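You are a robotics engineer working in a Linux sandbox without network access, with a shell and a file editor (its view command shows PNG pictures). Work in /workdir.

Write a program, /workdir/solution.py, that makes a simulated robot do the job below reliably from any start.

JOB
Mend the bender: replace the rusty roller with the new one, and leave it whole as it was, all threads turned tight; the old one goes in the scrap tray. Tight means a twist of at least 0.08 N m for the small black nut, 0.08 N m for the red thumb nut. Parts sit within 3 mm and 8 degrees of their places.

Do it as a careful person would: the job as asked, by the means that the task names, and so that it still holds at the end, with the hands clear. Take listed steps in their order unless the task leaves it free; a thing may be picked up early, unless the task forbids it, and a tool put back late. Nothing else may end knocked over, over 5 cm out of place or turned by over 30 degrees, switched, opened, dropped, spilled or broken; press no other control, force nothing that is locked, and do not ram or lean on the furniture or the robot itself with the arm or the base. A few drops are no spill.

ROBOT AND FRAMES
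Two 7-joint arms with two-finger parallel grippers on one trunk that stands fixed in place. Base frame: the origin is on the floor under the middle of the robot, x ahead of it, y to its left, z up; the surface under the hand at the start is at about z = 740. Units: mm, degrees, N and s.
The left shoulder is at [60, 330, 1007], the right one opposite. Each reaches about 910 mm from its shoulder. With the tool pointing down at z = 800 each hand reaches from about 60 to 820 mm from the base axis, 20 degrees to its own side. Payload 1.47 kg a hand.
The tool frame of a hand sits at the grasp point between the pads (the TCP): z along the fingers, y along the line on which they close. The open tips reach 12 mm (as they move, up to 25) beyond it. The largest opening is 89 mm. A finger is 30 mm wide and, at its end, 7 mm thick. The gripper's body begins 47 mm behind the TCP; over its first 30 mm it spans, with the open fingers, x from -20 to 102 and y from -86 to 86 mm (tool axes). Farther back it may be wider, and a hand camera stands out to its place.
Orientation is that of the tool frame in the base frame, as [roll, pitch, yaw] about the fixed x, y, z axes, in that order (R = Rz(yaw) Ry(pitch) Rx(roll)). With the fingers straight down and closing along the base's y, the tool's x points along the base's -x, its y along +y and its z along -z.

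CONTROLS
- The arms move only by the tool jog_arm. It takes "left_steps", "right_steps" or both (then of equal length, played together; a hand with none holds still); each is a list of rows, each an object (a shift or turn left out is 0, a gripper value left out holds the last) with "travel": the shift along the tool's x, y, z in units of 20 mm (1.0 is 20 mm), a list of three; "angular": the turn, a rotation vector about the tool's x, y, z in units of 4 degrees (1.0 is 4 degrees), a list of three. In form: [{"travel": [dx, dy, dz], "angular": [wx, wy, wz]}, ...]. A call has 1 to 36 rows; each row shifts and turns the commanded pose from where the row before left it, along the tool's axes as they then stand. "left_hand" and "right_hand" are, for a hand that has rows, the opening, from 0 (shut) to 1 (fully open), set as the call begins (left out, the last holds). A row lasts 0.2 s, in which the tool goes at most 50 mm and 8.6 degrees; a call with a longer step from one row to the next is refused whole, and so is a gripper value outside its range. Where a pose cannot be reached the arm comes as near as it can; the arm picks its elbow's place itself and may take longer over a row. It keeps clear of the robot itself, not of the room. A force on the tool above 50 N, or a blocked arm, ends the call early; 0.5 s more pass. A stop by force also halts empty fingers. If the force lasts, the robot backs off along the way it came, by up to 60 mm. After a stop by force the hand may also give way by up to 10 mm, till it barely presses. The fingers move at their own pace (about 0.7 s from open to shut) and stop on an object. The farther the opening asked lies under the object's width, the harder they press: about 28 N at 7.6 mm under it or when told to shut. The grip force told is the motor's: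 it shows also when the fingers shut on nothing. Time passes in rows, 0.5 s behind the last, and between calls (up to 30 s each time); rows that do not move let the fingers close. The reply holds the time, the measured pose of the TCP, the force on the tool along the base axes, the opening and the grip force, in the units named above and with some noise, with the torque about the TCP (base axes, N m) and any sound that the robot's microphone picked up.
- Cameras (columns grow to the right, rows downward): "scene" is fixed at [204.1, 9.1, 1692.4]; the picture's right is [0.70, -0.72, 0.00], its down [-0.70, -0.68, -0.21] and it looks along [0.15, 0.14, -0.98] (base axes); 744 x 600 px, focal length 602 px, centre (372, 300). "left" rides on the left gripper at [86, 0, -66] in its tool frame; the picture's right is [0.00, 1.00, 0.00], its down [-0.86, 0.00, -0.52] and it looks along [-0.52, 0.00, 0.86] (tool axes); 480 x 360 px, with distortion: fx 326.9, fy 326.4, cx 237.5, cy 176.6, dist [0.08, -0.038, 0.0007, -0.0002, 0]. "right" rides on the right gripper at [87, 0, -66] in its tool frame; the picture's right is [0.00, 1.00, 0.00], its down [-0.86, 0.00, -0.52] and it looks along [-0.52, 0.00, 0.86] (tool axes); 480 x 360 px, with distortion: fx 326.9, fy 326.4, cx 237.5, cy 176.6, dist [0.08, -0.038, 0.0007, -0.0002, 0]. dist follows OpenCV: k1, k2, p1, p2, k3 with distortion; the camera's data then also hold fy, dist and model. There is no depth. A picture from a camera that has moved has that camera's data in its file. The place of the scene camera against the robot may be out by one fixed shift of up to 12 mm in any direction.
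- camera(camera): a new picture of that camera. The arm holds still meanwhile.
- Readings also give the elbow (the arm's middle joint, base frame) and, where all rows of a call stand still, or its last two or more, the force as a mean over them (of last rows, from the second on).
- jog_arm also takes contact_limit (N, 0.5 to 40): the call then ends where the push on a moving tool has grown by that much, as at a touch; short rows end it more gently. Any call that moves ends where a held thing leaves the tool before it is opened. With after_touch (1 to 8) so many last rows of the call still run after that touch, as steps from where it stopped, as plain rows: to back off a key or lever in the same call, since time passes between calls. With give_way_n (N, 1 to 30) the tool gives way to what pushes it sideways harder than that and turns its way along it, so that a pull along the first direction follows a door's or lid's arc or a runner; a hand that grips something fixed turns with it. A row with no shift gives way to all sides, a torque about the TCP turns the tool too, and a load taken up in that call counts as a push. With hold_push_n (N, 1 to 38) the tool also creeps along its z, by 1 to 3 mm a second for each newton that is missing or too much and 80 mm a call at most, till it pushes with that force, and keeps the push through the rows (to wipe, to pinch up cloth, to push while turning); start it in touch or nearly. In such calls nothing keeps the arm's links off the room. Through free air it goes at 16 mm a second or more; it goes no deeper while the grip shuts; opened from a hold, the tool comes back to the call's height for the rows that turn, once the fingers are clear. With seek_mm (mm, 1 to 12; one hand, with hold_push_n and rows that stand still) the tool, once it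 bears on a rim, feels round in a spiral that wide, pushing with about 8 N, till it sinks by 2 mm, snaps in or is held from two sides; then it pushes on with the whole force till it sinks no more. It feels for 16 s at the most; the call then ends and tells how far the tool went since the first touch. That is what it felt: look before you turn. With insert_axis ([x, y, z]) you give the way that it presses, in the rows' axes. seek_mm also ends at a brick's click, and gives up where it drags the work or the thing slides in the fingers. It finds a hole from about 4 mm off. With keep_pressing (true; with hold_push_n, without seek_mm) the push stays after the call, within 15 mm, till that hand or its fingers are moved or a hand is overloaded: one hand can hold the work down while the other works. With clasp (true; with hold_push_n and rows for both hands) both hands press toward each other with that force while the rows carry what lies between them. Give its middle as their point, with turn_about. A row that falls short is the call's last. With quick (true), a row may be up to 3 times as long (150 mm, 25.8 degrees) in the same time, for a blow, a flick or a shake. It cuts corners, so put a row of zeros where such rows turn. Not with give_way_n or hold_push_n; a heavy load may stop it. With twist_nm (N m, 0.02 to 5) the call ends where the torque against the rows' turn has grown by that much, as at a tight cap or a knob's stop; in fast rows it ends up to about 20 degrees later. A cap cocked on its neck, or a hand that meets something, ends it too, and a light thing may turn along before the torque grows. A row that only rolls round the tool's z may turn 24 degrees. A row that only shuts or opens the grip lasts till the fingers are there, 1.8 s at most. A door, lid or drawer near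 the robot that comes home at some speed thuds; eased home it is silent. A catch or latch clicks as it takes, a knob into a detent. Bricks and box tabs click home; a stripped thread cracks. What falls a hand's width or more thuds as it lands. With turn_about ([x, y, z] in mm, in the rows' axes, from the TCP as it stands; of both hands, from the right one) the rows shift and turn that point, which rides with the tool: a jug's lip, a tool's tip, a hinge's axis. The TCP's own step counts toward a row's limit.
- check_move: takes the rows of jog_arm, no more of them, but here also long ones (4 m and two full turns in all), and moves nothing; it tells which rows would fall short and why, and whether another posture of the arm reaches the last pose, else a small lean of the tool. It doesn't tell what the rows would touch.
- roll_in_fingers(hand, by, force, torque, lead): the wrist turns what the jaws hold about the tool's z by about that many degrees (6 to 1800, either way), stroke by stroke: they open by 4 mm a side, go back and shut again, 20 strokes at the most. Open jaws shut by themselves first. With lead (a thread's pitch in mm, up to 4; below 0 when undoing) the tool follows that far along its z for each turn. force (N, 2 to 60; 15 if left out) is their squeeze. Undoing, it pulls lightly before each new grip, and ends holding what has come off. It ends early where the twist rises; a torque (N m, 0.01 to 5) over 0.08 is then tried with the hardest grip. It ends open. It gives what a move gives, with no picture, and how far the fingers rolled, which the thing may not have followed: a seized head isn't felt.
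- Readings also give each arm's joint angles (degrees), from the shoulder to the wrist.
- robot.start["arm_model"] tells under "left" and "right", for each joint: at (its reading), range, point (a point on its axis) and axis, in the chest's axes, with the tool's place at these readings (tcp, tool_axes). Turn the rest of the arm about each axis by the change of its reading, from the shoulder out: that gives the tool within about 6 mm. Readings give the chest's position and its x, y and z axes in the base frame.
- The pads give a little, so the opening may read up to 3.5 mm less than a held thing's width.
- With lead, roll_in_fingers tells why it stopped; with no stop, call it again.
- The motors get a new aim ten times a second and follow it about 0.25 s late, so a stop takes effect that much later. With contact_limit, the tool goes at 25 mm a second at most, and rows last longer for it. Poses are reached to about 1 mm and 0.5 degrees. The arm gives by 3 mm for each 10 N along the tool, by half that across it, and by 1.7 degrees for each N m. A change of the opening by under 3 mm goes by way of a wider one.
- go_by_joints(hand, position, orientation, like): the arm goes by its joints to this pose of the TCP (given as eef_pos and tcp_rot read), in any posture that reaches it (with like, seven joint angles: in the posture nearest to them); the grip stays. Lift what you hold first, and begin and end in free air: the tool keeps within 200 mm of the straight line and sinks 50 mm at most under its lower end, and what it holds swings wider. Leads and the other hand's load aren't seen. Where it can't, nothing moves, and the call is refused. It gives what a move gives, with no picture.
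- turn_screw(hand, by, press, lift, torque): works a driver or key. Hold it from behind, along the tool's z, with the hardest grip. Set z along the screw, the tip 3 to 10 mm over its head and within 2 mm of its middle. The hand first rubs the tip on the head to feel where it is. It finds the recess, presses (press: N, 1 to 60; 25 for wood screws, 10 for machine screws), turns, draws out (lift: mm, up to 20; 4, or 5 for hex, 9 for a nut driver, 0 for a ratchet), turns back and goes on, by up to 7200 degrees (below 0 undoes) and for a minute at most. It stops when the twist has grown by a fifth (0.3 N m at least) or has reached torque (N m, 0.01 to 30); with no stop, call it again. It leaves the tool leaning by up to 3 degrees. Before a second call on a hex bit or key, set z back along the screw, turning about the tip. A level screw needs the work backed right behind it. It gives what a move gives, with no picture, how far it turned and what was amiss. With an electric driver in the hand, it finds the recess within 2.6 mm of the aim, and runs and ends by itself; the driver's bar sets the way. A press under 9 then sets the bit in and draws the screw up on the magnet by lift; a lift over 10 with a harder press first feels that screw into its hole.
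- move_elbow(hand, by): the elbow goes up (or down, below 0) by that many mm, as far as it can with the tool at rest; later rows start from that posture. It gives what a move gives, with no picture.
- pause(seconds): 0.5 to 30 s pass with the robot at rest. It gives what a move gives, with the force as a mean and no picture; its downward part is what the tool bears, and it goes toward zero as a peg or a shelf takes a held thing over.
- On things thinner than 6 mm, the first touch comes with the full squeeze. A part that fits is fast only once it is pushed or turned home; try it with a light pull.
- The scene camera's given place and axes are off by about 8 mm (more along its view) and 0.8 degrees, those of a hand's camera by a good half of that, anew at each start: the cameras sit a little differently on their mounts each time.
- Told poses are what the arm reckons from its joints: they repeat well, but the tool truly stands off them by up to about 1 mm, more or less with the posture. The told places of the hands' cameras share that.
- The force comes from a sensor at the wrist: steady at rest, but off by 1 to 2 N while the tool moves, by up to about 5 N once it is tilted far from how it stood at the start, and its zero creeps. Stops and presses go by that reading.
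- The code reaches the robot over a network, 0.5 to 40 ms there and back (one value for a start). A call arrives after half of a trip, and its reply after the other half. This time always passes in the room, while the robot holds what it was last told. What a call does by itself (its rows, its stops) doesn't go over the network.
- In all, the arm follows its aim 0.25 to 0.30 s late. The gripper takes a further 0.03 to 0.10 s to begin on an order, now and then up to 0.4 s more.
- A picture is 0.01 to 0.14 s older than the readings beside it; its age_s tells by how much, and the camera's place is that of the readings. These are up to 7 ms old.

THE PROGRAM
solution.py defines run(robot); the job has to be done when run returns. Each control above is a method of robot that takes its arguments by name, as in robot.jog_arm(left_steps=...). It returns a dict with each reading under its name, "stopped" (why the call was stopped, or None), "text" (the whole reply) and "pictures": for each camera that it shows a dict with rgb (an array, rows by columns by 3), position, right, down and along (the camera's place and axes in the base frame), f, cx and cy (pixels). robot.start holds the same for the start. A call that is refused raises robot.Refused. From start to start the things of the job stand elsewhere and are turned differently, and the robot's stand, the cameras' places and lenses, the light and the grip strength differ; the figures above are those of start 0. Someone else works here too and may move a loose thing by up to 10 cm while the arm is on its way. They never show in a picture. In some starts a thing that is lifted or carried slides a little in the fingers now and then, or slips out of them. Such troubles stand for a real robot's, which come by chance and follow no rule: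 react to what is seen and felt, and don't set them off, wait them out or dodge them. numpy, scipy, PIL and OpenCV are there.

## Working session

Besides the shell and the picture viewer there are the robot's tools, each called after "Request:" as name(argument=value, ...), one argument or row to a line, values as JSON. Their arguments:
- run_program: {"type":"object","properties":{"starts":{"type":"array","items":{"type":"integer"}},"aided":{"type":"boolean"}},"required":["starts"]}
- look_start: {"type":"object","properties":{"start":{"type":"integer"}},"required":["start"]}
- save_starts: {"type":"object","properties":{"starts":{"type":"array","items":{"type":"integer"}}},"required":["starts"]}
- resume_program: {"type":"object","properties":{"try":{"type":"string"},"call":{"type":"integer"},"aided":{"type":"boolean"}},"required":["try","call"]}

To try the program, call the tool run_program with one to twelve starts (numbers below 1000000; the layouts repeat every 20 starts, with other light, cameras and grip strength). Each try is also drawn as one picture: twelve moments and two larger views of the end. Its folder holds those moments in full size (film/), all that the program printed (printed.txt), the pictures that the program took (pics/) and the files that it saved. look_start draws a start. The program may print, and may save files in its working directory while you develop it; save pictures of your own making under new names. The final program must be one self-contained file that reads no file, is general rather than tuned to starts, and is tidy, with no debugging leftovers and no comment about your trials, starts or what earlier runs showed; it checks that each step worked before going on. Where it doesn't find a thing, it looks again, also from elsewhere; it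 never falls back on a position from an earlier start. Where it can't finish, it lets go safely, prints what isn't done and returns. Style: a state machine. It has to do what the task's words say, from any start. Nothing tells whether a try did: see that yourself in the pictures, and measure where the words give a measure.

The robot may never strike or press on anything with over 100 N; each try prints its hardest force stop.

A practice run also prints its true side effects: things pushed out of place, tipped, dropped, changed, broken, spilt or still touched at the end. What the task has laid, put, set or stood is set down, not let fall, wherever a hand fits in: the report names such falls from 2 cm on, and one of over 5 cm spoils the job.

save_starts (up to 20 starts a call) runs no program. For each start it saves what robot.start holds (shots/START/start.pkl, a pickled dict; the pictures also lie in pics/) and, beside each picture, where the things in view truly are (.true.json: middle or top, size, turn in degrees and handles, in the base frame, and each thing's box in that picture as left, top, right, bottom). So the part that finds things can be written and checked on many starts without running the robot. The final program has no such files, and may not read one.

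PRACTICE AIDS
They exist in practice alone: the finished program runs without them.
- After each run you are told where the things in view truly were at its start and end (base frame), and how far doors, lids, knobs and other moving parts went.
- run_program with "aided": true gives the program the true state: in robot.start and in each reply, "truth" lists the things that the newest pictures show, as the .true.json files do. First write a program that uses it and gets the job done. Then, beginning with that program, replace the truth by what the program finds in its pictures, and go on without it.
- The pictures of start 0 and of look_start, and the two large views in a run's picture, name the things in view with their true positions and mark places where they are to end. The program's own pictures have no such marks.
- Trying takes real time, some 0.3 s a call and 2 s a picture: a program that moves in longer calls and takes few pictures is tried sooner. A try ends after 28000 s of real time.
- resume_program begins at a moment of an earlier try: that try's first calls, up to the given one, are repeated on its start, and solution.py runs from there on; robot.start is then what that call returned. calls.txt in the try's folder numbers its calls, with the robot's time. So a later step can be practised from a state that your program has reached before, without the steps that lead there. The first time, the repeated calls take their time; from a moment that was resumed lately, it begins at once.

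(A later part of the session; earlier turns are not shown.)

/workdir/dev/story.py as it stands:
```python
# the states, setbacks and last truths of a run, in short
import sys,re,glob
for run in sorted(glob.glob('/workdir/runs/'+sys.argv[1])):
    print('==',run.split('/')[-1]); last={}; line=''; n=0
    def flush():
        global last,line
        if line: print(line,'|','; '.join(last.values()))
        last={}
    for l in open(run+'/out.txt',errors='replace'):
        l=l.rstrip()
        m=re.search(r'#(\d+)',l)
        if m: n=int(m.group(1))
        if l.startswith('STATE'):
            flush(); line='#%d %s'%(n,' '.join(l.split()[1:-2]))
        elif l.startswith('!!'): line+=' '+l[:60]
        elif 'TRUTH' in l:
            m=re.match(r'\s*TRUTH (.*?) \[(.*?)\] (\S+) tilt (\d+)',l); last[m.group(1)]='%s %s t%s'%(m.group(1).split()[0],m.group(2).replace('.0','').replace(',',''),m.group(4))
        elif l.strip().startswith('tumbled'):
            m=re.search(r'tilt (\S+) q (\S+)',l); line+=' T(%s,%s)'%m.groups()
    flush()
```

```bash
cd /workdir && for s in 12 9 2; do echo "=== $s"; python3 dev/story.py 026_start$s | cut -c1-200 | head -60; done
```

```text
=== 12
== 026_start12
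#0 park_left_arm None | 
#1 find_bender None | 
#5 survey None | 
#14 measure_bender None | 
#34 search scrap tray | 
#43 search new roller | 
#51 unscrew red thumb nut | white 353 20 802 t4; red 352 20 825 t1
#62 lift red thumb nut | red 353 20 837 t1
#63 put_aside red thumb nut | red 460 20 747 t1
#72 take white spacer | 
#82 lift white spacer | white 354 20 837 t4
#83 put_aside white spacer | white 472 -28 745 t0
#92 take crank | 
#100 lift crank !! INJECT crank topple !! decide: toppled | crank 315 -112 751 t98
#109 recover crank | 
#113 search crank T(27.3,0.21) T(97.3,0.06) T(30.7,0.23) T(92.5,0.10) T(94.1,0.51) | 
#153 take crank !! take: no clear pose of the hand is in reach | 
#153 recover crank | 
#156 take crank !! take: no clear pose of the hand is in reach | 
#156 recover crank | 
#158 take crank !! take: no clear pose of the hand is in reach | 
#158 recover crank | 
#160 take crank !! take: no clear pose of the hand is in reach | 
#160 recover crank | 
#162 take crank !! take: no clear pose of the hand is in reach | 
#162 recover crank | 
#164 take crank !! take: no clear pose of the hand is in reach | 
#164 recover crank | 
#166 take crank !! take: no clear pose of the hand is in reach | 
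#166 recover crank | 
#168 take crank !! take: no clear pose of the hand is in reach | 
#168 recover crank | 
#170 take crank !! take: no clear pose of the hand is in reach | 
#170 recover crank | 
#172 take crank !! take: no clear pose of the hand is in reach | 
#172 recover crank | 
#174 take crank !! take: no clear pose of the hand is in reach | 
#174 recover crank | 
#176 take crank !! take: no clear pose of the hand is in reach | 
#176 recover crank | 
#178 take crank !! take: no clear pose of the hand is in reach | 
#178 recover crank | 
#180 take crank !! take: no clear pose of the hand is in reach | 
#180 recover crank | 
#182 take crank !! take: no clear pose of the hand is in reach | 
#182 recover crank | 
#184 take crank !! take: no clear pose of the hand is in reach | 
#184 recover crank | 
#186 take crank !! take: no clear pose of the hand is in reach | 
#186 recover crank | 
#188 take crank !! take: no clear pose of the hand is in reach | 
#188 recover crank | 
#190 take crank !! take: no clear pose of the hand is in reach | 
#190 give_up crank !! Not done: the new roller is not on the post; the crank is | 
=== 9
== 026_start9
#0 park_left_arm None | 
#1 find_bender None | 
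#5 survey None | 
#14 measure_bender None | 
#34 search scrap tray | 
#43 search new roller | 
#51 unscrew red thumb nut | white 353 20 802 t3; red 353 20 824 t1
#62 lift red thumb nut | red 353 21 837 t1
#63 put_aside red thumb nut | red 459 21 747 t1
#72 take white spacer | 
#81 lift white spacer | white 353 20 837 t3
#82 put_aside white spacer | white 459 -15 745 t0
#91 take crank | 
#99 lift crank !! INJECT crank topple !! decide: toppled | crank 387 -142 751 t98; new 328 -194 758 t0
#109 recover crank | 
#113 search crank T(98.1,0.24) T(96.3,0.40) | 
#130 take rusty roller | 
#137 lift rusty roller | rusty 353 20 851 t0
#138 scrap rusty roller | rusty 306 208 762 t0
#148 tighten_guides None | 
#163 take new roller | 
#175 lift new roller !! INJECT new roller topple !! decide: toppled | new 476 92 758 t0
#185 recover new roller | 
#189 search new roller | 
#200 take new roller | 
#207 lift new roller | new 477 93 770 t0
#208 put_on new roller | new 353 20 778 t0
#214 leave_on_post new roller | 
#218 take crank | 
#225 lift crank | crank 387 -142 763 t98
#226 put_aside crank !! put_aside: there is no free place for the crank | crank 245 -218 793 t41
#257 recover crank | crank 247 -219 854 t41
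#258 put_aside crank !! put_aside: no clear pose of the hand is in reach | crank 401 309 793 t41
#262 recover crank | crank 401 309 856 t41
#263 put_aside crank !! put_aside: no clear pose of the hand is in reach | 
#263 recover crank | 
#263 put_aside crank !! put_aside: no clear pose of the hand is in reach | 
#263 recover crank | 
#263 put_aside crank !! put_aside: no clear pose of the hand is in reach | 
#263 recover crank | 
#263 put_aside crank !! put_aside: no clear pose of the hand is in reach | 
#263 recover crank | 
#263 put_aside crank !! put_aside: no clear pose of the hand is in reach | 
#263 recover crank | 
#263 put_aside crank !! put_aside: no clear pose of the hand is in reach | 
#263 recover crank | 
#263 put_aside crank !! put_aside: no clear pose of the hand is in reach | 
#263 recover crank | 
#263 put_aside crank !! put_aside: no clear pose of the hand is in reach | 
#263 recover crank | 
#263 put_aside crank !! put_aside: no clear pose of the hand is in reach | 
#263 recover crank | 
#263 put_aside crank !! put_aside: no clear pose of the hand is in reach | 
#263 recover crank | 
#263 put_aside crank !! put_aside: no clear pose of the hand is in reach | 
#263 recover crank | 
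#263 put_aside crank !! put_aside: no clear pose of the hand is in reach | 
#263 recover crank | 
#263 put_aside crank !! put_aside: no clear pose of the hand is in reach | 
=== 2
== 026_start2
#0 park_left_arm None | 
#1 find_bender None | 
#5 survey None | 
#15 measure_bender None | 
#35 search scrap tray | 
#44 search new roller | 
#52 unscrew red thumb nut | white 403 70 802 t4; red 403 70 825 t1
#63 lift red thumb nut | red 403 70 837 t1
#64 put_aside red thumb nut | red 520 67 747 t1
#73 take white spacer | 
#81 lift white spacer | white 403 70 837 t4
#82 put_aside white spacer | white 520 104 745 t0
#91 take crank | 
#99 lift crank !! INJECT crank topple !! decide: toppled | crank 490 -100 751 t98
#108 recover crank | 
#112 search crank T(97.1,0.19) T(29.6,0.07) T(18.0,0.18) T(15.3,0.31) T(17.4,0.09) T(28.4,0.13) T(28.2,0.05) T(95.3,0.13) !! no close view from one side: no clear pose of the hand is !! no close view 
#199 take rusty roller | 
#206 lift rusty roller !! INJECT rusty roller topple !! decide: toppled | rusty 373 -73 758 t0
#215 recover rusty roller | 
#219 search rusty roller | 
#230 take rusty roller | 
#237 lift rusty roller | rusty 373 -72 770 t0
#238 scrap rusty roller | rusty 328 253 762 t1
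#248 tighten_guides None | 
#263 take new roller | 
#274 lift new roller !! INJECT new roller topple !! decide: toppled | new 486 -87 755 t120; crank 520 -111 751 t98
#284 recover new roller | 
#289 search new roller T(117.6,0.17) T(120.7,0.19) T(44.0,0.20) T(118.1,0.25) T(122.4,0.04) T(45.8,0.35) T(118.3,0.07) T(120.6,0.34) T(114.8,0.09) T(118.2,0.14) T(119.8,0.05) T(46.2,0.38) | 
#383 search crank T(96.9,0.34) T(3.8,0.22) T(29.8,0.23) T(100.4,0.05) T(3.9,0.11) T(90.0,0.05) T(27.3,0.26) T(6.2,0.08) T(104.4,0.19) T(26.7,0.24) T(29.7,0.12) !! no close view from one side: no clear
#549 recover crank | 
#552 search crank T(91.9,0.33) T(99.2,0.19) T(28.9,0.20) T(21.3,0.15) T(18.1,0.15) T(37.0,0.04) T(29.3,0.28) T(29.0,0.25) T(6.5,0.10) T(17.1,0.24) T(95.1,0.20) T(30.4,0.04) T(98.2,0.14) T(15.8,0.06) T
#680 recover crank | 
#683 search crank T(96.3,0.34) T(25.6,0.20) T(28.7,0.18) T(17.2,0.09) T(98.7,0.05) T(32.2,0.03) T(27.1,0.30) T(4.6,0.22) T(16.9,0.11) T(26.7,0.20) !! no close view from one side: no clear pose of the 
#827 give_up crank !! Not done: the new roller is not on the post; the crank is | 
```

```bash
cd /workdir && cat dev/o.sh; sh dev/o.sh 026_start9 "put_aside" 70 3 | cut -c1-220; cat src/e_hand.py
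```

```text
# usage: o.sh run from-pattern nlines [nth]
awk -v pat="$2" -v nth="${4:-1}" '$0~pat{c++} c>=nth' runs/$1/out.txt | sed -e 's/stopped in row \([0-9]*\) (right hand): the /r\1 /' -e "s/'//g" -e 's/  */ /g' -e 's/\[right hand out of reach.*//' -e 's/force on the tool changed by as much.*/TOUCH/' | grep -v "#[0-9]* move 0" | cut -c1-170 | head -$3
STATE put_aside crank cpu 77
 #228 jog_ 3 t552 [ 349.8 -153.1 831.8 -57.2 0. -6.4] F [0.1, -0.8, -0.3] Mz 0.01 op 18.4 J7 -82.6 
 TRUTH crank [387.0, -142.0, 813.0] -144.0 tilt 98 [797.0, 828.0]
 #229 jog_ 12 t555 [ 377.4 -173.4 831.8 10.7 0.1 49.8] F [-0.1, -0.5, -0.3] Mz -0.06 op 18.4 J7 -173.9 
 TRUTH crank [361.0, -139.0, 812.0] -77.0 tilt 42 [785.0, 838.0]
 #230 jog_ 3 t556 [ 376.4 -172.9 815.2 10.7 0.1 49.8] F [0.0, -0.8, -0.2] Mz -0.08 op 18.4 J7 -174.1 
 TRUTH crank [360.0, -138.0, 795.0] -77.0 tilt 42 [769.0, 821.0]
 #231 pic 43
 #233 jog_ 1 t557 [ 377.3 -172.4 831.3 10.7 0.1 49.7] F [-0.2, -1.1, -0.5] Mz -0.13 op 18.4 J7 -173.7 
 TRUTH crank [361.0, -138.0, 811.0] -77.0 tilt 42 [785.0, 837.0]
 #234 jog_ 6 t559 [ 270.2 -147.8 830.4 -34.5 0. 49.9] F [-0.1, -0.7, 0.1] Mz -0.1 op 18.4 J7 -156.5 
 TRUTH crank [283.0, -111.0, 810.0] -122.0 tilt 42 [784.0, 837.0]
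 #235 jog_ 3 t560 [ 270.5 -147.5 814.4 -34.3 0.1 50. ] F [0.1, -0.5, -0.3] Mz -0.07 op 18.4 J7 -158.3 
 TRUTH crank [283.0, -111.0, 794.0] -122.0 tilt 42 [768.0, 820.0]
 #236 pic 44
 #237 check aches the last pose from here; it does with the tool turned by [23.0, -9.0, 16.0] degrees about the base axes)
 #239 jog_ 4 t562 [ 270.8 -147.4 879.2 -34.3 -0. 49.9] F [0.1, -0.3, -0.1] Mz -0.06 op 18.4 J7 -151.4 
 TRUTH crank [283.0, -111.0, 859.0] -122.0 tilt 42 [833.0, 885.0]
 #240 jog_ 16 t566 [390.3 141.7 878.9 -34.3 0.1 49.9] F [-0.2, 0.0, 0.1] Mz -0.06 op 18.8 J7 -126.8 
 TRUTH crank [401.0, 178.0, 857.0] -120.0 tilt 41 [832.0, 882.0]
 #241 jog_ 6 t568 [390.3 140.2 814.2 -34.4 0.1 49.9] F [0.1, -0.6, -0.3] Mz -0.08 op 18.8 J7 -131.8 
 TRUTH crank [401.0, 177.0, 793.0] -120.0 tilt 41 [768.0, 817.0]
 #242 pic 45
 #244 jog_ 1 t570 [389.9 141.1 830.3 -34.4 0.1 49.9] F [-0.2, -0.5, -0.3] Mz -0.09 op 18.8 J7 -130.6 
 TRUTH crank [401.0, 178.0, 809.0] -120.0 tilt 41 [784.0, 834.0]
 #245 jog_ 11 t572 [245.2 -17. 830.2 10.5 0.2 49.9] F [-0.1, -0.7, -0.6] Mz -0.08 op 18.8 J7 -157.1 
 TRUTH crank [228.0, 17.0, 808.0] -75.0 tilt 41 [783.0, 833.0]
 #246 jog_ 3 t574 [245.6 -16.7 814.7 10.5 0.3 49.9] F [-0.3, -0.5, -0.2] Mz -0.05 op 18.8 J7 -157.6 
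 TRUTH crank [228.0, 17.0, 792.0] -75.0 tilt 41 [767.0, 817.0]
 #247 pic 46
 #249 jog_ 1 t575 [244.7 -17.4 830.4 10.5 0.3 49.9] F [0.0, -0.1, -0.6] Mz -0.01 op 18.8 J7 -156.9 
 TRUTH crank [227.0, 17.0, 808.0] -75.0 tilt 41 [783.0, 833.0]
 #250 jog_ 14 t578 [ 425.8 -207.6 831. -34.2 0.1 49.8] F [0.0, -0.2, -0.7] Mz -0.05 op 18.8 J7 -159.7 
 TRUTH crank [437.0, -171.0, 809.0] -120.0 tilt 41 [784.0, 834.0]
 #251 jog_ 3 t579 [ 425.4 -207.3 815.5 -34.2 0.1 49.8] F [-0.2, -0.8, -0.3] Mz -0.11 op 18.8 J7 -160.6 
 TRUTH crank [437.0, -171.0, 793.0] -120.0 tilt 41 [768.0, 818.0]
 #252 pic 47
 #254 jog_ 1 t581 [ 425.8 -207.1 831. -34.2 0.1 49.8] F [0.0, -0.1, -0.6] Mz -0.05 op 18.8 J7 -160.1 
 TRUTH crank [437.0, -170.0, 809.0] -120.0 tilt 41 [784.0, 834.0]
 #255 jog_ 10 t583 [ 233.8 -254.6 830.6 -34.3 0. 49.8] F [-0.2, -0.8, -0.2] Mz -0.11 op 18.8 J7 -164.4 
 TRUTH crank [246.0, -218.0, 808.0] -120.0 tilt 41 [783.0, 833.0]
 #256 jog_ 3 t584 [ 233.8 -254.8 815.5 -34.2 0. 49.8] F [-0.2, -0.5, -0.4] Mz -0.09 op 18.8 J7 -166.1 
 TRUTH crank [245.0, -218.0, 793.0] -120.0 tilt 41 [768.0, 818.0]
 #257 pic 48
!! put_aside: there is no free place for the crank
STATE recover crank cpu 80
 #258 jog_ 16 t588 [ 235. -255. 876.1 -34.2 0. 49.8] F [-0.2, -0.4, -0.2] Mz -0.09 op 18.8 J7 -159.6 {contact_limit: 10} 
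 TRUTH crank [247.0, -219.0, 854.0] -120.0 tilt 41 [829.0, 879.0]
STATE put_aside crank cpu 80
 #260 jog_ 28 t595 [389.4 272.8 855.2 -34.3 0.1 49.7] F [0.0, -0.2, -0.4] Mz -0.05 op 18.8 J7 -113.0 
 TRUTH crank [400.0, 309.0, 833.0] -120.0 tilt 41 [808.0, 858.0]
 #261 jog_ 5 t597 [389.9 271.8 814.8 -34.3 0.1 49.7] F [0.4, -0.4, -0.1] Mz -0.04 op 18.8 J7 -115.4 
 TRUTH crank [401.0, 309.0, 793.0] -120.0 tilt 41 [768.0, 818.0]
 #262 pic 49
!! put_aside: no clear pose of the hand is in reach
STATE recover crank cpu 81
 #263 jog_ 16 t601 [389.6 272.3 877.6 -34.2 0.1 49.7] F [0.4, -0.9, -0.5] Mz -0.09 op 18.8 J7 -111.2 {contact_limit: 10} 
 TRUTH crank [401.0, 309.0, 856.0] -120.0 tilt 41 [831.0, 881.0]
STATE put_aside crank cpu 81
!! put_aside: no clear pose of the hand is in reach
STATE recover crank cpu 81
STATE put_aside crank cpu 81
!! put_aside: no clear pose of the hand is in reach
STATE recover crank cpu 81
STATE put_aside crank cpu 81
!! put_aside: no clear pose of the hand is in reach
STATE recover crank cpu 81
STATE put_aside crank cpu 81
!! put_aside: no clear pose of the hand is in reach
STATE recover crank cpu 81


# ---------------------------------------------------------------- moving

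FULL_OPENING = 88.8
ROW_TURN = 7.5
WRIST_MIDDLE, WRIST_RANGE = -162.0, 148.0
EASY_POSTURE = np.array([35.0, -8.0, 10.0, 102.0, 0.0, 85.0, -20.0])
CAMERA_PLACE, CAMERA_WAY = np.array([86.0, 0.0, -66.0]), np.array([-0.5165, 0.0, 0.8562])
CAMERA_DOWN = 31.0


class Setback(Exception):
    """A step did not work; the job goes on from what is then seen and felt."""


def stance_of(pose, yaw_near):
    """A hand's pose as x, y, z, a yaw near the given one, and its swing away from straight down."""
    down = pose[:3, 2]
    axis = np.cross([0, 0, -1], down)
    swing = axis * math.atan2(np.linalg.norm(axis), -down[2]) / max(np.linalg.norm(axis), 1e-9)
    level = Rotation.from_rotvec(-swing).as_matrix() @ pose[:3, :3]
    yaw = yaw_near + wrap(yaw_of(level) + 180 - yaw_near)
    return np.r_[pose[:3, 3], yaw, np.degrees(level.T @ swing)[:2]]


def pose_at(stance):
    return nudged(pose_of(stance[:3], hand_axes(stance[3])), [0, 0, 0, *stance[4:], 0])


def between(start, end, shift, angle):
    """Poses from one stance to another, at most shift and angle apart, the first left out."""
    count = max(np.linalg.norm((end - start)[:3]) / shift, np.linalg.norm((end - start)[3:]) / angle)
    return [pose_at(stance) for stance in np.linspace(start, end, max(1, math.ceil(count)) + 1)[1:]]


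def rows_along(poses):
    steps = [np.linalg.inv(before) @ after for before, after in zip(poses, poses[1:])]
    return [{'travel': (step[:3, 3] / 20).tolist(),
             'angular': (Rotation.from_matrix(step[:3, :3]).as_rotvec(degrees=True) / 4).tolist()}
            for step in steps]


def camera_aimed_at(point, distance, yaw, lean=0.0):
    axes = hand_axes(yaw, lean)
    return pose_of(point - axes @ (CAMERA_PLACE + distance * CAMERA_WAY), axes)


def grip_of(part, pose, spin=0.0, lean=0.0):
    """The pose of the hand on a part at that pose. A leaning hand holds it by the lower corner of the pads."""
    axes, side = hand_axes(0, lean), math.copysign(1, lean)
    corner = np.array([side * np.interp(abs(lean), [0, 15, 30, 60], [15, 6, 4, -4]), 0, 0])
    tips = corner + 15 * side * axes[:, 0]
    tool = pose_of(tips - axes[:, 2] * tip_reach(part.width), axes)
    return pose @ upright(part.hold.along, 0, part.hold.over, spin) @ tool


def hand_skin(opening):
    """Points on the fingers, their links, the palm, the camera and the wrist, in the tool's axes."""
    finger = np.array([(0, 0), (7, 0), (0, -14), (15, -14), (0, -30), (16, -30)]) + [opening / 2, tip_reach(opening)]
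    link = np.linspace(finger[-1] - [0, 14], [56 + opening / 3, -34 - opening / 2], 5)
    points = [(x, side * y, z) for x in np.linspace(-16.5, 16.5, 7) for y, z in [*finger, *link] for side in (-1, 1)]
    points += [(x, y, -44) for x in np.linspace(-26, 26, 5) for y in np.linspace(-54, 54, 9)]
    points += [(x, y, -64) for x in np.linspace(70, 114, 5) for y in np.linspace(-20, 20, 4)]
    points += [(*(60 * heading(angle)[:2]), z) for angle in range(0, 360, 30) for z in (-110, -150, -190)]
    return np.array(points)


class Hand:
    """One arm with its gripper. It keeps the last readings and the pose it was last sent to."""

    def __init__(self, robot, side):
        self.robot, self.side = robot, side
        self.reply = robot.start
        self.model = robot.start['arm_model'][side]
        self.shoulder = np.add(robot.start['chest position'], self.model['point'][0])
        self.aim = self.pose

    def read(self, name):
        return self.reply[f'{self.side}_{name}']

    @property
    def pose(self):
        return pose_of(self.read('eef_pos'), Rotation.from_euler('xyz', self.read('tcp_rot'), degrees=True).as_matrix())

    @property
    def opening(self):
        return self.read('opening')

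    @property
    def stance(self):
        return stance_of(self.aim, self.bearing(self.aim[:3, 3]) + WRIST_MIDDLE - self.read('joint angles')[6])

    @property
    def is_wound_up(self):
        """Whether the shoulder or the wrist has swung round to where the arm cannot move freely."""
        joints = np.array(self.read('joint angles'))
        return np.abs(joints[[0, 2, 4]]).max() > 100 or abs(joints[1]) > 85 or joints[5] < 5

    def bearing(self, point):
        return math.degrees(math.atan2(point[1] - self.shoulder[1], point[0] - self.shoulder[0]))

    def stance_for(self, pose):
        return stance_of(pose, self.bearing(pose[:3, 3]) + WRIST_MIDDLE)

    def wrist_allows(self, pose):
        return abs(self.stance_for(pose)[3] - self.bearing(pose[:3, 3]) - WRIST_MIDDLE) < WRIST_RANGE

    def reaches(self, pose, spare=12.0):
        """Whether the arm gets to a pose, with some reach to spare."""
        farther = shifted(pose, spare * heading(self.bearing(pose[:3, 3])))
        rows = rows_along([self.aim, *between(self.stance, self.stance_for(farther), 150, 40)])
        return self.wrist_allows(pose) and 'short' not in self.robot.check_move(**{f'{self.side}_steps': rows})['text']

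    def holds(self, part):
        return self.read('finger_force') > 5 and -3.5 < self.opening - part.width < 2.5

    def use(self, control, **arguments):
        """Call one of the controls that move the arm by themselves. Returns why it stopped, or ''."""
        self.reply = getattr(self.robot, control)(hand=self.side, **arguments)
        self.aim = self.pose
        return self.reply['stopped'] or ''

    def jog(self, rows, opening=None, **options):
        if opening is not None:
            options[f'{self.side}_hand'] = min(opening / FULL_OPENING, 1.0)
        self.reply = self.robot.jog_arm(**{f'{self.side}_steps': rows}, **options)
        return self.reply['stopped'] or ''

    def grip(self, opening):
        self.jog([{}], opening)

    def move(self, goal, shift=40.0, angle=ROW_TURN, rest=0, **options):
        """Go straight to a pose or a stance, in rows of that size. Returns why it stopped short, or ''."""
        end = self.stance_for(goal) if goal.ndim == 2 else goal
        poses = between(self.stance, end, shift, angle)
        rows = rows_along([self.aim, *poses]) + [{}] * rest
        for first in range(0, len(rows), 36):
            stopped = self.jog(rows[first:first + 36], **options)
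            if stopped:
                self.aim = self.pose
                return stopped
        miss = self.pose[:3, 3] - end[:3]
        if {'give_way_n', 'hold_push_n'} & set(options):
            self.aim = self.pose
        elif np.linalg.norm(miss) > 4 or np.abs(self.pose - poses[-1])[:3, :3].max() > 0.06:
            self.aim = self.pose
            return 'the arm fell short'
        else:
            self.aim = shifted(poses[-1], 0.3 * miss)
        return ''

    def go(self, goal, **options):
        """A move that is meant to meet nothing."""
        stopped = self.move(goal, **options)
        if stopped:
            raise Setback(stopped.split(';')[0])

    def pose_with(self, joints):
        """The pose of the tool at these joint angles."""
        pose = pose_of(self.reply['chest position'], np.transpose(self.reply['chest axes']))
        for axis, point, angle in zip(self.model['axis'], self.model['point'], joints - self.model['at']):
            rotation = Rotation.from_rotvec(np.multiply(axis, angle), degrees=True).as_matrix()
            pose = pose @ pose_of(point - rotation @ point, rotation)
        return pose @ pose_of(self.model['tcp'], np.transpose(self.model['tool_axes']))

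    def go_by_joints(self, joints):
        pose = self.pose_with(joints)
        self.use('go_by_joints', position=pose[:3, 3].tolist(), like=joints.tolist(),
                 orientation=Rotation.from_matrix(pose[:3, :3]).as_euler('xyz', degrees=True).tolist())

    def take_posture(self, joints):
        """Go to these joint angles, by way of the halfway posture if there is no direct way."""
        try:
            self.go_by_joints(joints)
        except self.robot.Refused:
            self.go_by_joints((joints + self.read('joint angles')) / 2)
            self.go_by_joints(joints)
        if gap(self.pose[:3, 3], self.pose_with(joints)[:3, 3]) > 30:
            raise Setback(f'the {self.side} arm did not get to its posture')

    def rise_to(self, height, **options):
        """Go straight up to a height, if the hand is below it. Returns why it stopped short, or ''."""
        rise = height - self.aim[2, 3]
        return self.move(raised(self.aim, rise), **options) if rise > 0 else ''
```

```bash
cd /workdir && cat dev/show.py; python3 dev/show.py 026_start9 43 44 45 46 47 48; cat src/c_view.py; cat src/d_fit.py
```

```text
# show.py run idx... : pictures with believed things drawn
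from rl import *
import sys
L=load('runs/'+sys.argv[1]); ims=[]
for i in map(int,sys.argv[2:]):
    e=L[i]; im=np.ascontiguousarray(np.asarray(e[2]['pictures'][e[1]]['rgb'],np.uint8))
    ims.append(cv2.resize(im,(720,540)))
while len(ims)%2: ims.append(ims[0]*0)
cv2.imwrite('v/sheet.png',np.vstack([np.hstack(ims[k:k+2]) for k in range(0,len(ims),2)])[...,::-1])

# ---------------------------------------------------------------- seeing

SIGHT_STEPS = np.geomspace(0.8, 110.0, 26)
FINGER_HULLS = np.array([[[16, -0.5, 1], [16, 8, 1], [16, -0.5, -45], [16, 11, -45]],
                         [[16, 2, -16], [16, 15, -16], [20, 4, -70], [20, 32, -70]]])


def tip_reach(opening):
    """How far the fingertips stand beyond the TCP."""
    return float(np.interp(opening, [0, 20, 40, 60, 75, 89], [24.2, 25.0, 23.7, 20.8, 17.0, 11.8]))


def hues(rgb):
    """Redness, blueness and lightness of a picture, on a scale of logarithms."""
    level = np.log(cv2.GaussianBlur(np.asarray(rgb, np.float32), (0, 0), 1) + 8)
    return np.stack([level[..., 0] - level[..., 1], level[..., 2] - level[..., 1], level.mean(-1)], -1)


def wood_hue(rgb):
    """The commonest warm hue in a picture from above the table."""
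    pairs = hues(rgb)[..., :2].reshape(-1, 2)
    counts, reds, blues = np.histogram2d(*pairs.T, bins=40, range=[(0.05, 0.85), (-0.9, -0.1)])
    i, j = np.unravel_index(ndimage.gaussian_filter(counts, 1).argmax(), counts.shape)
    return np.array([reds[i:i + 2].mean(), blues[j:j + 2].mean()])


class View:
    """One picture of the hand camera. Its mount, a pose in the camera's axes, corrects the told place."""

    def __init__(self, picture, hand, opening, mount, wood):
        self.rgb = np.asarray(picture['rgb'], np.float32)
        self.smooth = cv2.GaussianBlur(self.rgb, (0, 0), 0.6)
        axes = np.c_[picture['right'], picture['down'], picture['along']]
        self.told = pose_of(picture['position'], Rotation.from_matrix(axes).as_matrix())
        self.focus = np.array([picture['f'], picture.get('fy', picture['f'])])
        self.centre = np.array([picture['cx'], picture['cy']])
        self.lens = np.array(picture.get('dist', np.zeros(5)), float)
        self.hand, self.mount = hand, mount
        self.clear = np.zeros(self.rgb.shape[:2], np.uint8)
        self.clear[4:-4, 4:-4] = 1
        for side in (-1, 1):
            for hull in FINGER_HULLS:
                corners = (hull + [0, opening / 2, tip_reach(opening)]) * [1, side, 1]
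                corners = self.project(carry(hand, np.vstack([corners, corners * [-1, 1, 1]])))
                cv2.fillConvexPoly(self.clear, cv2.convexHull(corners.round().astype(np.int32)), 0)
        self.masks = self.colours(wood)

    @property
    def camera(self):
        return self.told @ self.mount

    def project(self, points, camera=None):
        camera = self.camera if camera is None else camera
        local = (points - camera[:3, 3]) @ camera[:3, :3]
        x, y = np.moveaxis(np.clip(local[..., :2] / np.maximum(local[..., 2:], 1), -1.2, 1.2), -1, 0)
        k1, k2, p1, p2, k3 = self.lens
        rr = x * x + y * y
        bulge = 1 + rr * (k1 + rr * (k2 + rr * k3))
        u = x * bulge + 2 * p1 * x * y + p2 * (rr + 2 * x * x)
        v = y * bulge + 2 * p2 * x * y + p1 * (rr + 2 * y * y)
        return np.stack([u, v], -1) * self.focus + self.centre

    def sample(self, image, pixels):
        pixels = np.asarray(pixels, np.float32)
        return cv2.remap(image, pixels[..., 0], pixels[..., 1], cv2.INTER_LINEAR,
                         borderMode=cv2.BORDER_REPLICATE)

    def colours(self, wood):
        """Masks by colour, judged against the hue of the table's wood."""
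        redness, blueness, light = np.moveaxis(hues(self.rgb), -1, 0)
        redness, blueness = redness - wood[0], blueness - wood[1]
        woody = (redness > -0.12) & (redness < 0.16) & (blueness > -0.14) & (blueness < 0.1)
        light = light - np.median(light[woody] if woody.sum() > 500 else light)
        lit = light > -1.35
        masks = {'bare': woody & (light > -0.65),
                 'green': (redness < -0.27) & (blueness < 0.17) & (blueness > -0.3) & lit,
                 'yellow': blueness < -0.33,
                 'red': (redness > 0.33) & (blueness > 0.06),
                 'rust': (redness > 0.15) & (redness < 0.5) & (np.abs(blueness) < 0.14) & (light < -0.2),
                 'pale': (redness < 0.03) & (redness > -0.45) & (blueness > 0.13) & (blueness < 0.55) & lit}
        return {name: (mask * self.clear).astype(np.float32) for name, mask in masks.items()}

    def shows(self, pixels):
        height, width = self.clear.shape
        u, v = np.moveaxis(pixels.round().astype(int), -1, 0)
        return self.clear[np.clip(v, 0, height - 1), np.clip(u, 0, width - 1)] > 0


def hidden(points, eye, bodies):
    """Which points the bodies, pairs of blocks and pose, hide from the eye."""
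    sight = eye - points
    sight /= np.linalg.norm(sight, axis=1, keepdims=True)
    trail = points[:, None] + sight[:, None] * SIGHT_STEPS[:, None]
    covered = np.zeros(len(points), bool)
    for blocks, pose in bodies:
        local = carry(np.linalg.inv(pose), trail)
        for block in blocks:
            if not block.hole:
                covered |= (block.distance(local) < -0.25).any(1)
    return covered


def outline_in(view, blocks, pose, others=()):
    """The edge points of a body that a view shows: in the body's axes, as pixels, and their normals."""
    eye = view.camera[:3, 3]
    edges = [block.edges(carry(np.linalg.inv(pose), eye)) for block in blocks]
    local, ways = (np.vstack(part) for part in zip(*edges))
    points = carry(pose, local)
    pixels = view.project(points)
    along = view.project(carry(pose, local + 0.1 * ways)) - pixels
    keep = view.shows(pixels)
    keep[keep] = ~hidden(points[keep], eye, [(blocks, pose), *others])
    along = along[keep] / np.maximum(np.linalg.norm(along[keep], axis=1, keepdims=True), 1e-9)
    return local[keep], pixels[keep], along[:, ::-1] * [1, -1]


def edges_near(view, pixels, normals, reach):
    """Along each normal, the offset in pixels of the best edge within reach, and its strength."""
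    offsets = np.arange(-reach - 1, reach + 1.01, 0.5)
    across = pixels[:, None] + normals[:, None] * offsets[:, None]
    sideways = (normals[:, ::-1] * [1, -1])[:, None]
    profile = sum(view.sample(view.smooth, across + side * sideways) for side in (-1.2, 0, 1.2)) / 3
    slope = np.linalg.norm(profile[:, 2:] - profile[:, :-2], axis=2)
    slope *= 8 / np.sqrt(profile.mean((1, 2))[:, None] + 4)
    left, here, right = slope[:, :-2], slope[:, 1:-1], slope[:, 2:]
    offsets = offsets[2:-2]
    merit = np.sqrt(here) * ((here >= left) & (here > right)) / (1 + (offsets / reach) ** 2)
    rows, best = np.arange(len(pixels)), merit.argmax(1)
    a, b, c = left[rows, best], here[rows, best], right[rows, best]
    offset = offsets[best] + np.clip(0.25 * (c - a) / np.maximum(2 * b - a - c, 1e-6), -0.5, 0.5)
    return offset, b * (merit[rows, best] > 0)


MOUNT_SLACK = np.array([5.0, 5.0, 5.0, 0.4, 0.4, 0.4])
ARM_SLACK = 0.35
CLEAR_EDGE = 7.0


def fit(views, blocks, pose, slack, others=(), reaches=(4, 2.5, 1.5), calibrate=False):
    """Move a body till its outline lies on the edges in the views.

    slack tells how far it may plausibly be off along and about its own axes, 0 holding it fast.
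    With calibrate the camera's mount is solved for too, and set in the views.
    Returns the pose and the share of the outline that lies on an edge.
    """
    count = len(views)
    spread = np.r_[slack, MOUNT_SLACK * calibrate, np.full(3 * count, ARM_SLACK * (count > 1))]
    free = np.flatnonzero(spread)
    state = np.zeros(len(spread))
    state[6:12] = np.r_[views[0].mount[:3, 3],
                        Rotation.from_matrix(views[0].mount[:3, :3]).as_rotvec(degrees=True)]

    def placed(state, index):
        return shifted(nudged(pose, state[:6]), state[12 + 3 * index:15 + 3 * index])

    def misses(state, index, local, targets, normals):
        camera = views[index].told @ nudged(np.eye(4), state[6:12])
        pixels = views[index].project(carry(placed(state, index), local), camera)
        return ((pixels - targets) * normals).sum(1)

    hits = []
    for reach in reaches:
        matches = []
        for index, view in enumerate(views):
            local, pixels, normals = outline_in(view, blocks, placed(state, index), others)
            if len(local):
                offset, strength = edges_near(view, pixels, normals, reach)
                matches.append(((index, local, pixels + normals * offset[:, None], normals), strength))
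        for _ in range(3):
            stiffness = np.diag(spread[free] ** -2.0)
            pull = -stiffness @ state[free]
            hits = []
            for match, strength in matches:
                miss = misses(state, *match)
                slopes = np.zeros((len(miss), len(free)))
                for column, entry in enumerate(free):
                    if entry < 12 or (entry - 12) // 3 == match[0]:
                        moved = state + 0.01 * (np.arange(len(state)) == entry)
                        slopes[:, column] = (misses(moved, *match) - miss) / 0.01
                weight = np.minimum(strength / 20, 1) ** 2 / (1 + (3 * miss / reach) ** 2)
                stiffness += slopes.T @ (slopes * weight[:, None])
                pull -= slopes.T @ (miss * weight)
                hits.extend((np.abs(miss) < 0.8) & (strength > CLEAR_EDGE))
            state[free] += np.linalg.solve(stiffness, pull)
        if calibrate:
            for view in views:
                view.mount = nudged(np.eye(4), state[6:12])
    return nudged(pose, state[:6]), float(np.sum(hits)) / max(len(hits), 30)


def best_shift(view, pixels, normals, radius):
    """The shift in pixels that lays an outline best on the picture's edges, and how well it then lies."""
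    if len(pixels) < 12:
        return np.zeros(2), 0.0
    every = max(1, len(pixels) // 160)
    pixels, normals = pixels[::every], normals[::every]
    steps = np.arange(-radius, radius + 1.0)
    shifts = np.stack(np.meshgrid(steps, steps), -1).reshape(-1, 2)
    at = pixels + shifts[:, None]
    before, after = view.sample(view.smooth, at - normals), view.sample(view.smooth, at + normals)
    slope = np.linalg.norm(after - before, axis=2) * 8 / np.sqrt((before + after).mean(2) / 2 + 4)
    merit = (slope / (slope + 25)).mean(1)
    return shifts[merit.argmax()], float(merit.max())


def slide_onto_edges(view, blocks, pose, leeway, others=()):
    """Slide a body sideways, by up to leeway, to where it fits best. Returns the pose and its merit."""
    local, pixels, normals = outline_in(view, blocks, pose, others)
    if len(local) < 12:
        return pose, 0.0
    middle = carry(pose, local.mean(0))
    scale = (view.project(middle + np.eye(3)[:2]) - view.project(middle)).T
    radius = int(np.clip(leeway * np.linalg.norm(scale, 2), 1, 22))
    shift, merit = best_shift(view, pixels, normals, radius)
    return shifted(pose, np.r_[np.linalg.lstsq(scale, shift, rcond=None)[0], 0]), merit


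def calibrated(views, blocks, pose, others):
    """Fit a body and the camera's mount to views from several sides, starting from a rough pose."""
    slid = [slide_onto_edges(view, blocks, pose, 14, others)[0] for view in views]
    system = np.vstack([np.c_[np.eye(2), -view.camera[:2, :2]] for view in views])
    shifts = np.linalg.lstsq(system, np.concatenate([(each - pose)[:2, 3] for each in slid]), rcond=None)[0]
    for view in views:
        view.mount = nudged(view.mount, [*shifts[2:], 0, 0, 0, 0])
    return fit(views, blocks, shifted(pose, [*shifts[:2], 0]), [5, 5, 0, 0, 0, 3], others,
               (8, 6, 4, 3, 2, 1.5), calibrate=True)


def colour_share(view, colour, thing, pose, others=()):
    """How much of the top of a thing's lowest block shows in that colour."""
    block = thing.blocks[0]
    ring = block.outline - block.normals * min(3.0, block.corner / 3 + 2)
    points = carry(pose, np.c_[ring, np.full(len(ring), block.high)])
    pixels = view.project(points)
    keep = view.shows(pixels) & ~hidden(points, view.camera[:3, 3], others)
    if keep.sum() < 6:
        return 0.0
    return float(view.sample(view.masks[colour], pixels[keep][None]).mean())


def settle(view, thing, pose, leeway, turns=(0,), others=(), slack=None):
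    """Fit a thing that stands near pose, trying the given turns about its middle. Returns pose and score."""
    if slack is None:
        slack = [3, 3, 0, 0, 0, 4 if thing.period else 0]

    def spun(pose, angle):
        return pose @ upright(*thing.middle, angle) @ pose_of(-thing.middle)

    if thing.period == 90 and len(thing.blocks) > 1:
        pose, _ = slide_onto_edges(view, thing.blocks[:2] + thing.blocks[3:], pose, leeway, others)
        pose, _ = fit([view], thing.blocks[:2] + thing.blocks[3:], pose, [3, 3, 0, 0, 0, 0],
                      [(thing.blocks[2:3], pose), *others], (2.5, 1.5))
        options = [spun(pose, angle) for angle in range(-45, 45, 3)]
        pose = max(options, key=lambda option: best_shift(
            view, *outline_in(view, thing.blocks[2:3], option, others)[1:], 0)[1])
    else:
        options = [slide_onto_edges(view, thing.blocks, spun(pose, angle), leeway, others) for angle in turns]
        pose = max(options, key=lambda option: option[1])[0]
    pose, share = fit([view], thing.blocks, pose, slack, others, (2.5, 1.5, 1.5))
    return pose, share * min(1.0, colour_share(view, thing.colour, thing, pose, others) / 0.6)


class Ground:
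    """A level square of the room as a grid, onto which pictures are laid."""

    def __init__(self, middle, half, cell):
        steps = np.arange(-half, half + cell / 2, cell)
        self.points = np.stack(np.meshgrid(middle[0] + steps, middle[1] + steps, indexing='ij'), -1)
        self.cell = cell

    def lay(self, view, level, image):
        pixels = view.project(np.dstack([self.points, np.full(self.points.shape[:2], level)]))
        return view.sample(image, pixels) * view.shows(pixels)

    def at(self, grid, points):
        index = np.round((np.asarray(points)[..., :2] - self.points[0, 0]) / self.cell).astype(int)
        index = np.clip(index, 0, len(grid) - 1)
        return grid[index[..., 0], index[..., 1]]

    def distance_to(self, mask):
        return ndimage.distance_transform_edt(~mask) * self.cell if mask.any() else np.full(mask.shape, 1e3)

    def large_patches(self, mask, size):
        """The convex hulls of those patches of a mask that are longer than size."""
        hulls = np.zeros(mask.shape, np.uint8)
        for contour in cv2.findContours(mask.astype(np.uint8), cv2.RETR_EXTERNAL, cv2.CHAIN_APPROX_SIMPLE)[0]:
            sides = np.array(cv2.minAreaRect(contour)[1]) * self.cell
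            if sides.max() > size and sides.min() > size / 3:
                cv2.fillConvexPoly(hulls, cv2.convexHull(contour), 1)
        return hulls > 0


def likely_places(view, thing, level, near, within, count=5):
    """Upright poses at which a patch of the thing's colour and size shows, the likeliest first."""
    block = thing.blocks[0]
    size = block.core.max() + block.corner
    ground = Ground(near, within + size + 10, max(1.5, size / 20, within / 200))
    patch = ground.lay(view, level + block.high, view.masks[thing.colour])
    steps = np.arange(-math.ceil(1.5 * size / ground.cell + 8), 0) * ground.cell
    steps = np.r_[steps, 0, -steps[::-1]]
    around = np.stack(np.meshgrid(steps, steps, [block.high / 2], indexing='ij'), -1)[:, :, 0]
    yaws = np.arange(0, 180, 10) if block.core.max() > 0 else [0]
    merits = []
    for yaw in yaws:
        beyond = block.beside(around @ turn('z', yaw) + np.r_[block.middle, 0])
        inner, outer = beyond < 0, (beyond > 4) & (beyond < 12)
        merits.append(cv2.filter2D(patch, -1, inner / inner.sum() - outer / outer.sum(),
                                   borderType=cv2.BORDER_CONSTANT))
    merit, which = np.max(merits, 0), np.argmax(merits, 0)
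    merit[np.linalg.norm(ground.points - near[:2], axis=2) > within] = 0
    poses = []
    while len(poses) < count and merit.max() > 0.22:
        cell = np.unravel_index(merit.argmax(), merit.shape)
        at = ground.points[cell]
        poses.append(upright(*at, level, yaws[which[cell]]) @ pose_of(np.r_[-block.middle, 0]))
        merit[np.linalg.norm(ground.points - at, axis=2) < size] = 0
    return poses


def sightings(view, thing, level, near, within, others=()):
    """Poses of a thing standing at that level, with their scores, the best first."""
    turns = [0]
    if thing.blocks[0].core.max() > 0:
        turns = [side + angle for side in range(0, int(thing.period), 180) for angle in (-6, -3, 0, 3, 6)]
    found = [settle(view, thing, pose, 7, turns, others)
             for pose in likely_places(view, thing, level, near, within)]
    return sorted(found, key=lambda sighting: -sighting[1])


def meeting_point(eyes, marks):
    """The point nearest to the lines of sight from the eyes through the marks."""
    sights = [(mark - eye) / np.linalg.norm(mark - eye) for eye, mark in zip(eyes, marks)]
    across = [np.eye(3) - np.outer(sight, sight) for sight in sights]
    return np.linalg.lstsq(np.vstack(across), np.concatenate([a @ eye for a, eye in zip(across, eyes)]), rcond=None)[0]


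def tumbled(views, thing, near, others):
    """The pose and score of a thing that lies any way up about an upright pose, from views from two sides."""
    long = thing.blocks[0].core.max() > 0
    blocks = thing.blocks[:2] + thing.blocks[3:]
    tilts = [(0, 0), *itertools.product((14, 28), range(0, 360, 45))]
    ways = yaw_of(near) + np.arange(0, 360, 180 if long else 20)
    tilts += itertools.product((45, thing.side_tilt), ways)
    spins = (0, 8, -8, 180, 188, 172) if long else [0]
    eyes, options = [view.camera[:3, 3] for view in views], []
    for (tilt, way), spin, rise in itertools.product(tilts, spins, (0, 14)):
        rotation = Rotation.from_rotvec(tilt * heading(way), degrees=True).as_matrix() @ near[:3, :3] @ turn('z', spin)
        pose = pose_of(carry(near, thing.middle), rotation) @ pose_of(-thing.middle)
        pose = raised(pose, near[2, 3] + rise - carry(pose, thing.skin)[:, 2].min())
        marks = [carry(slide_onto_edges(view, blocks, pose, 14, others)[0], thing.middle) for view in views]
        pose = shifted(pose, meeting_point(eyes, marks) - carry(pose, thing.middle))
        options.append((sum(best_shift(view, *outline_in(view, blocks, pose, others)[1:], 2)[1]
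                            * colour_share(view, thing.colour, thing, pose, others) for view in views), pose))
    found = []
    for _, pose in sorted(options, key=lambda option: -option[0])[:6]:
        pose, share = fit(views, blocks, pose, [3, 3, 3, 8, 8, 6 * long], others, (4, 3, 2, 1.5))
        colour = np.mean([colour_share(view, thing.colour, thing, pose, others) for view in views])
        found.append((pose, share * min(1.0, colour / 0.6)))
    return max(found, key=lambda sighting: sighting[1])
```

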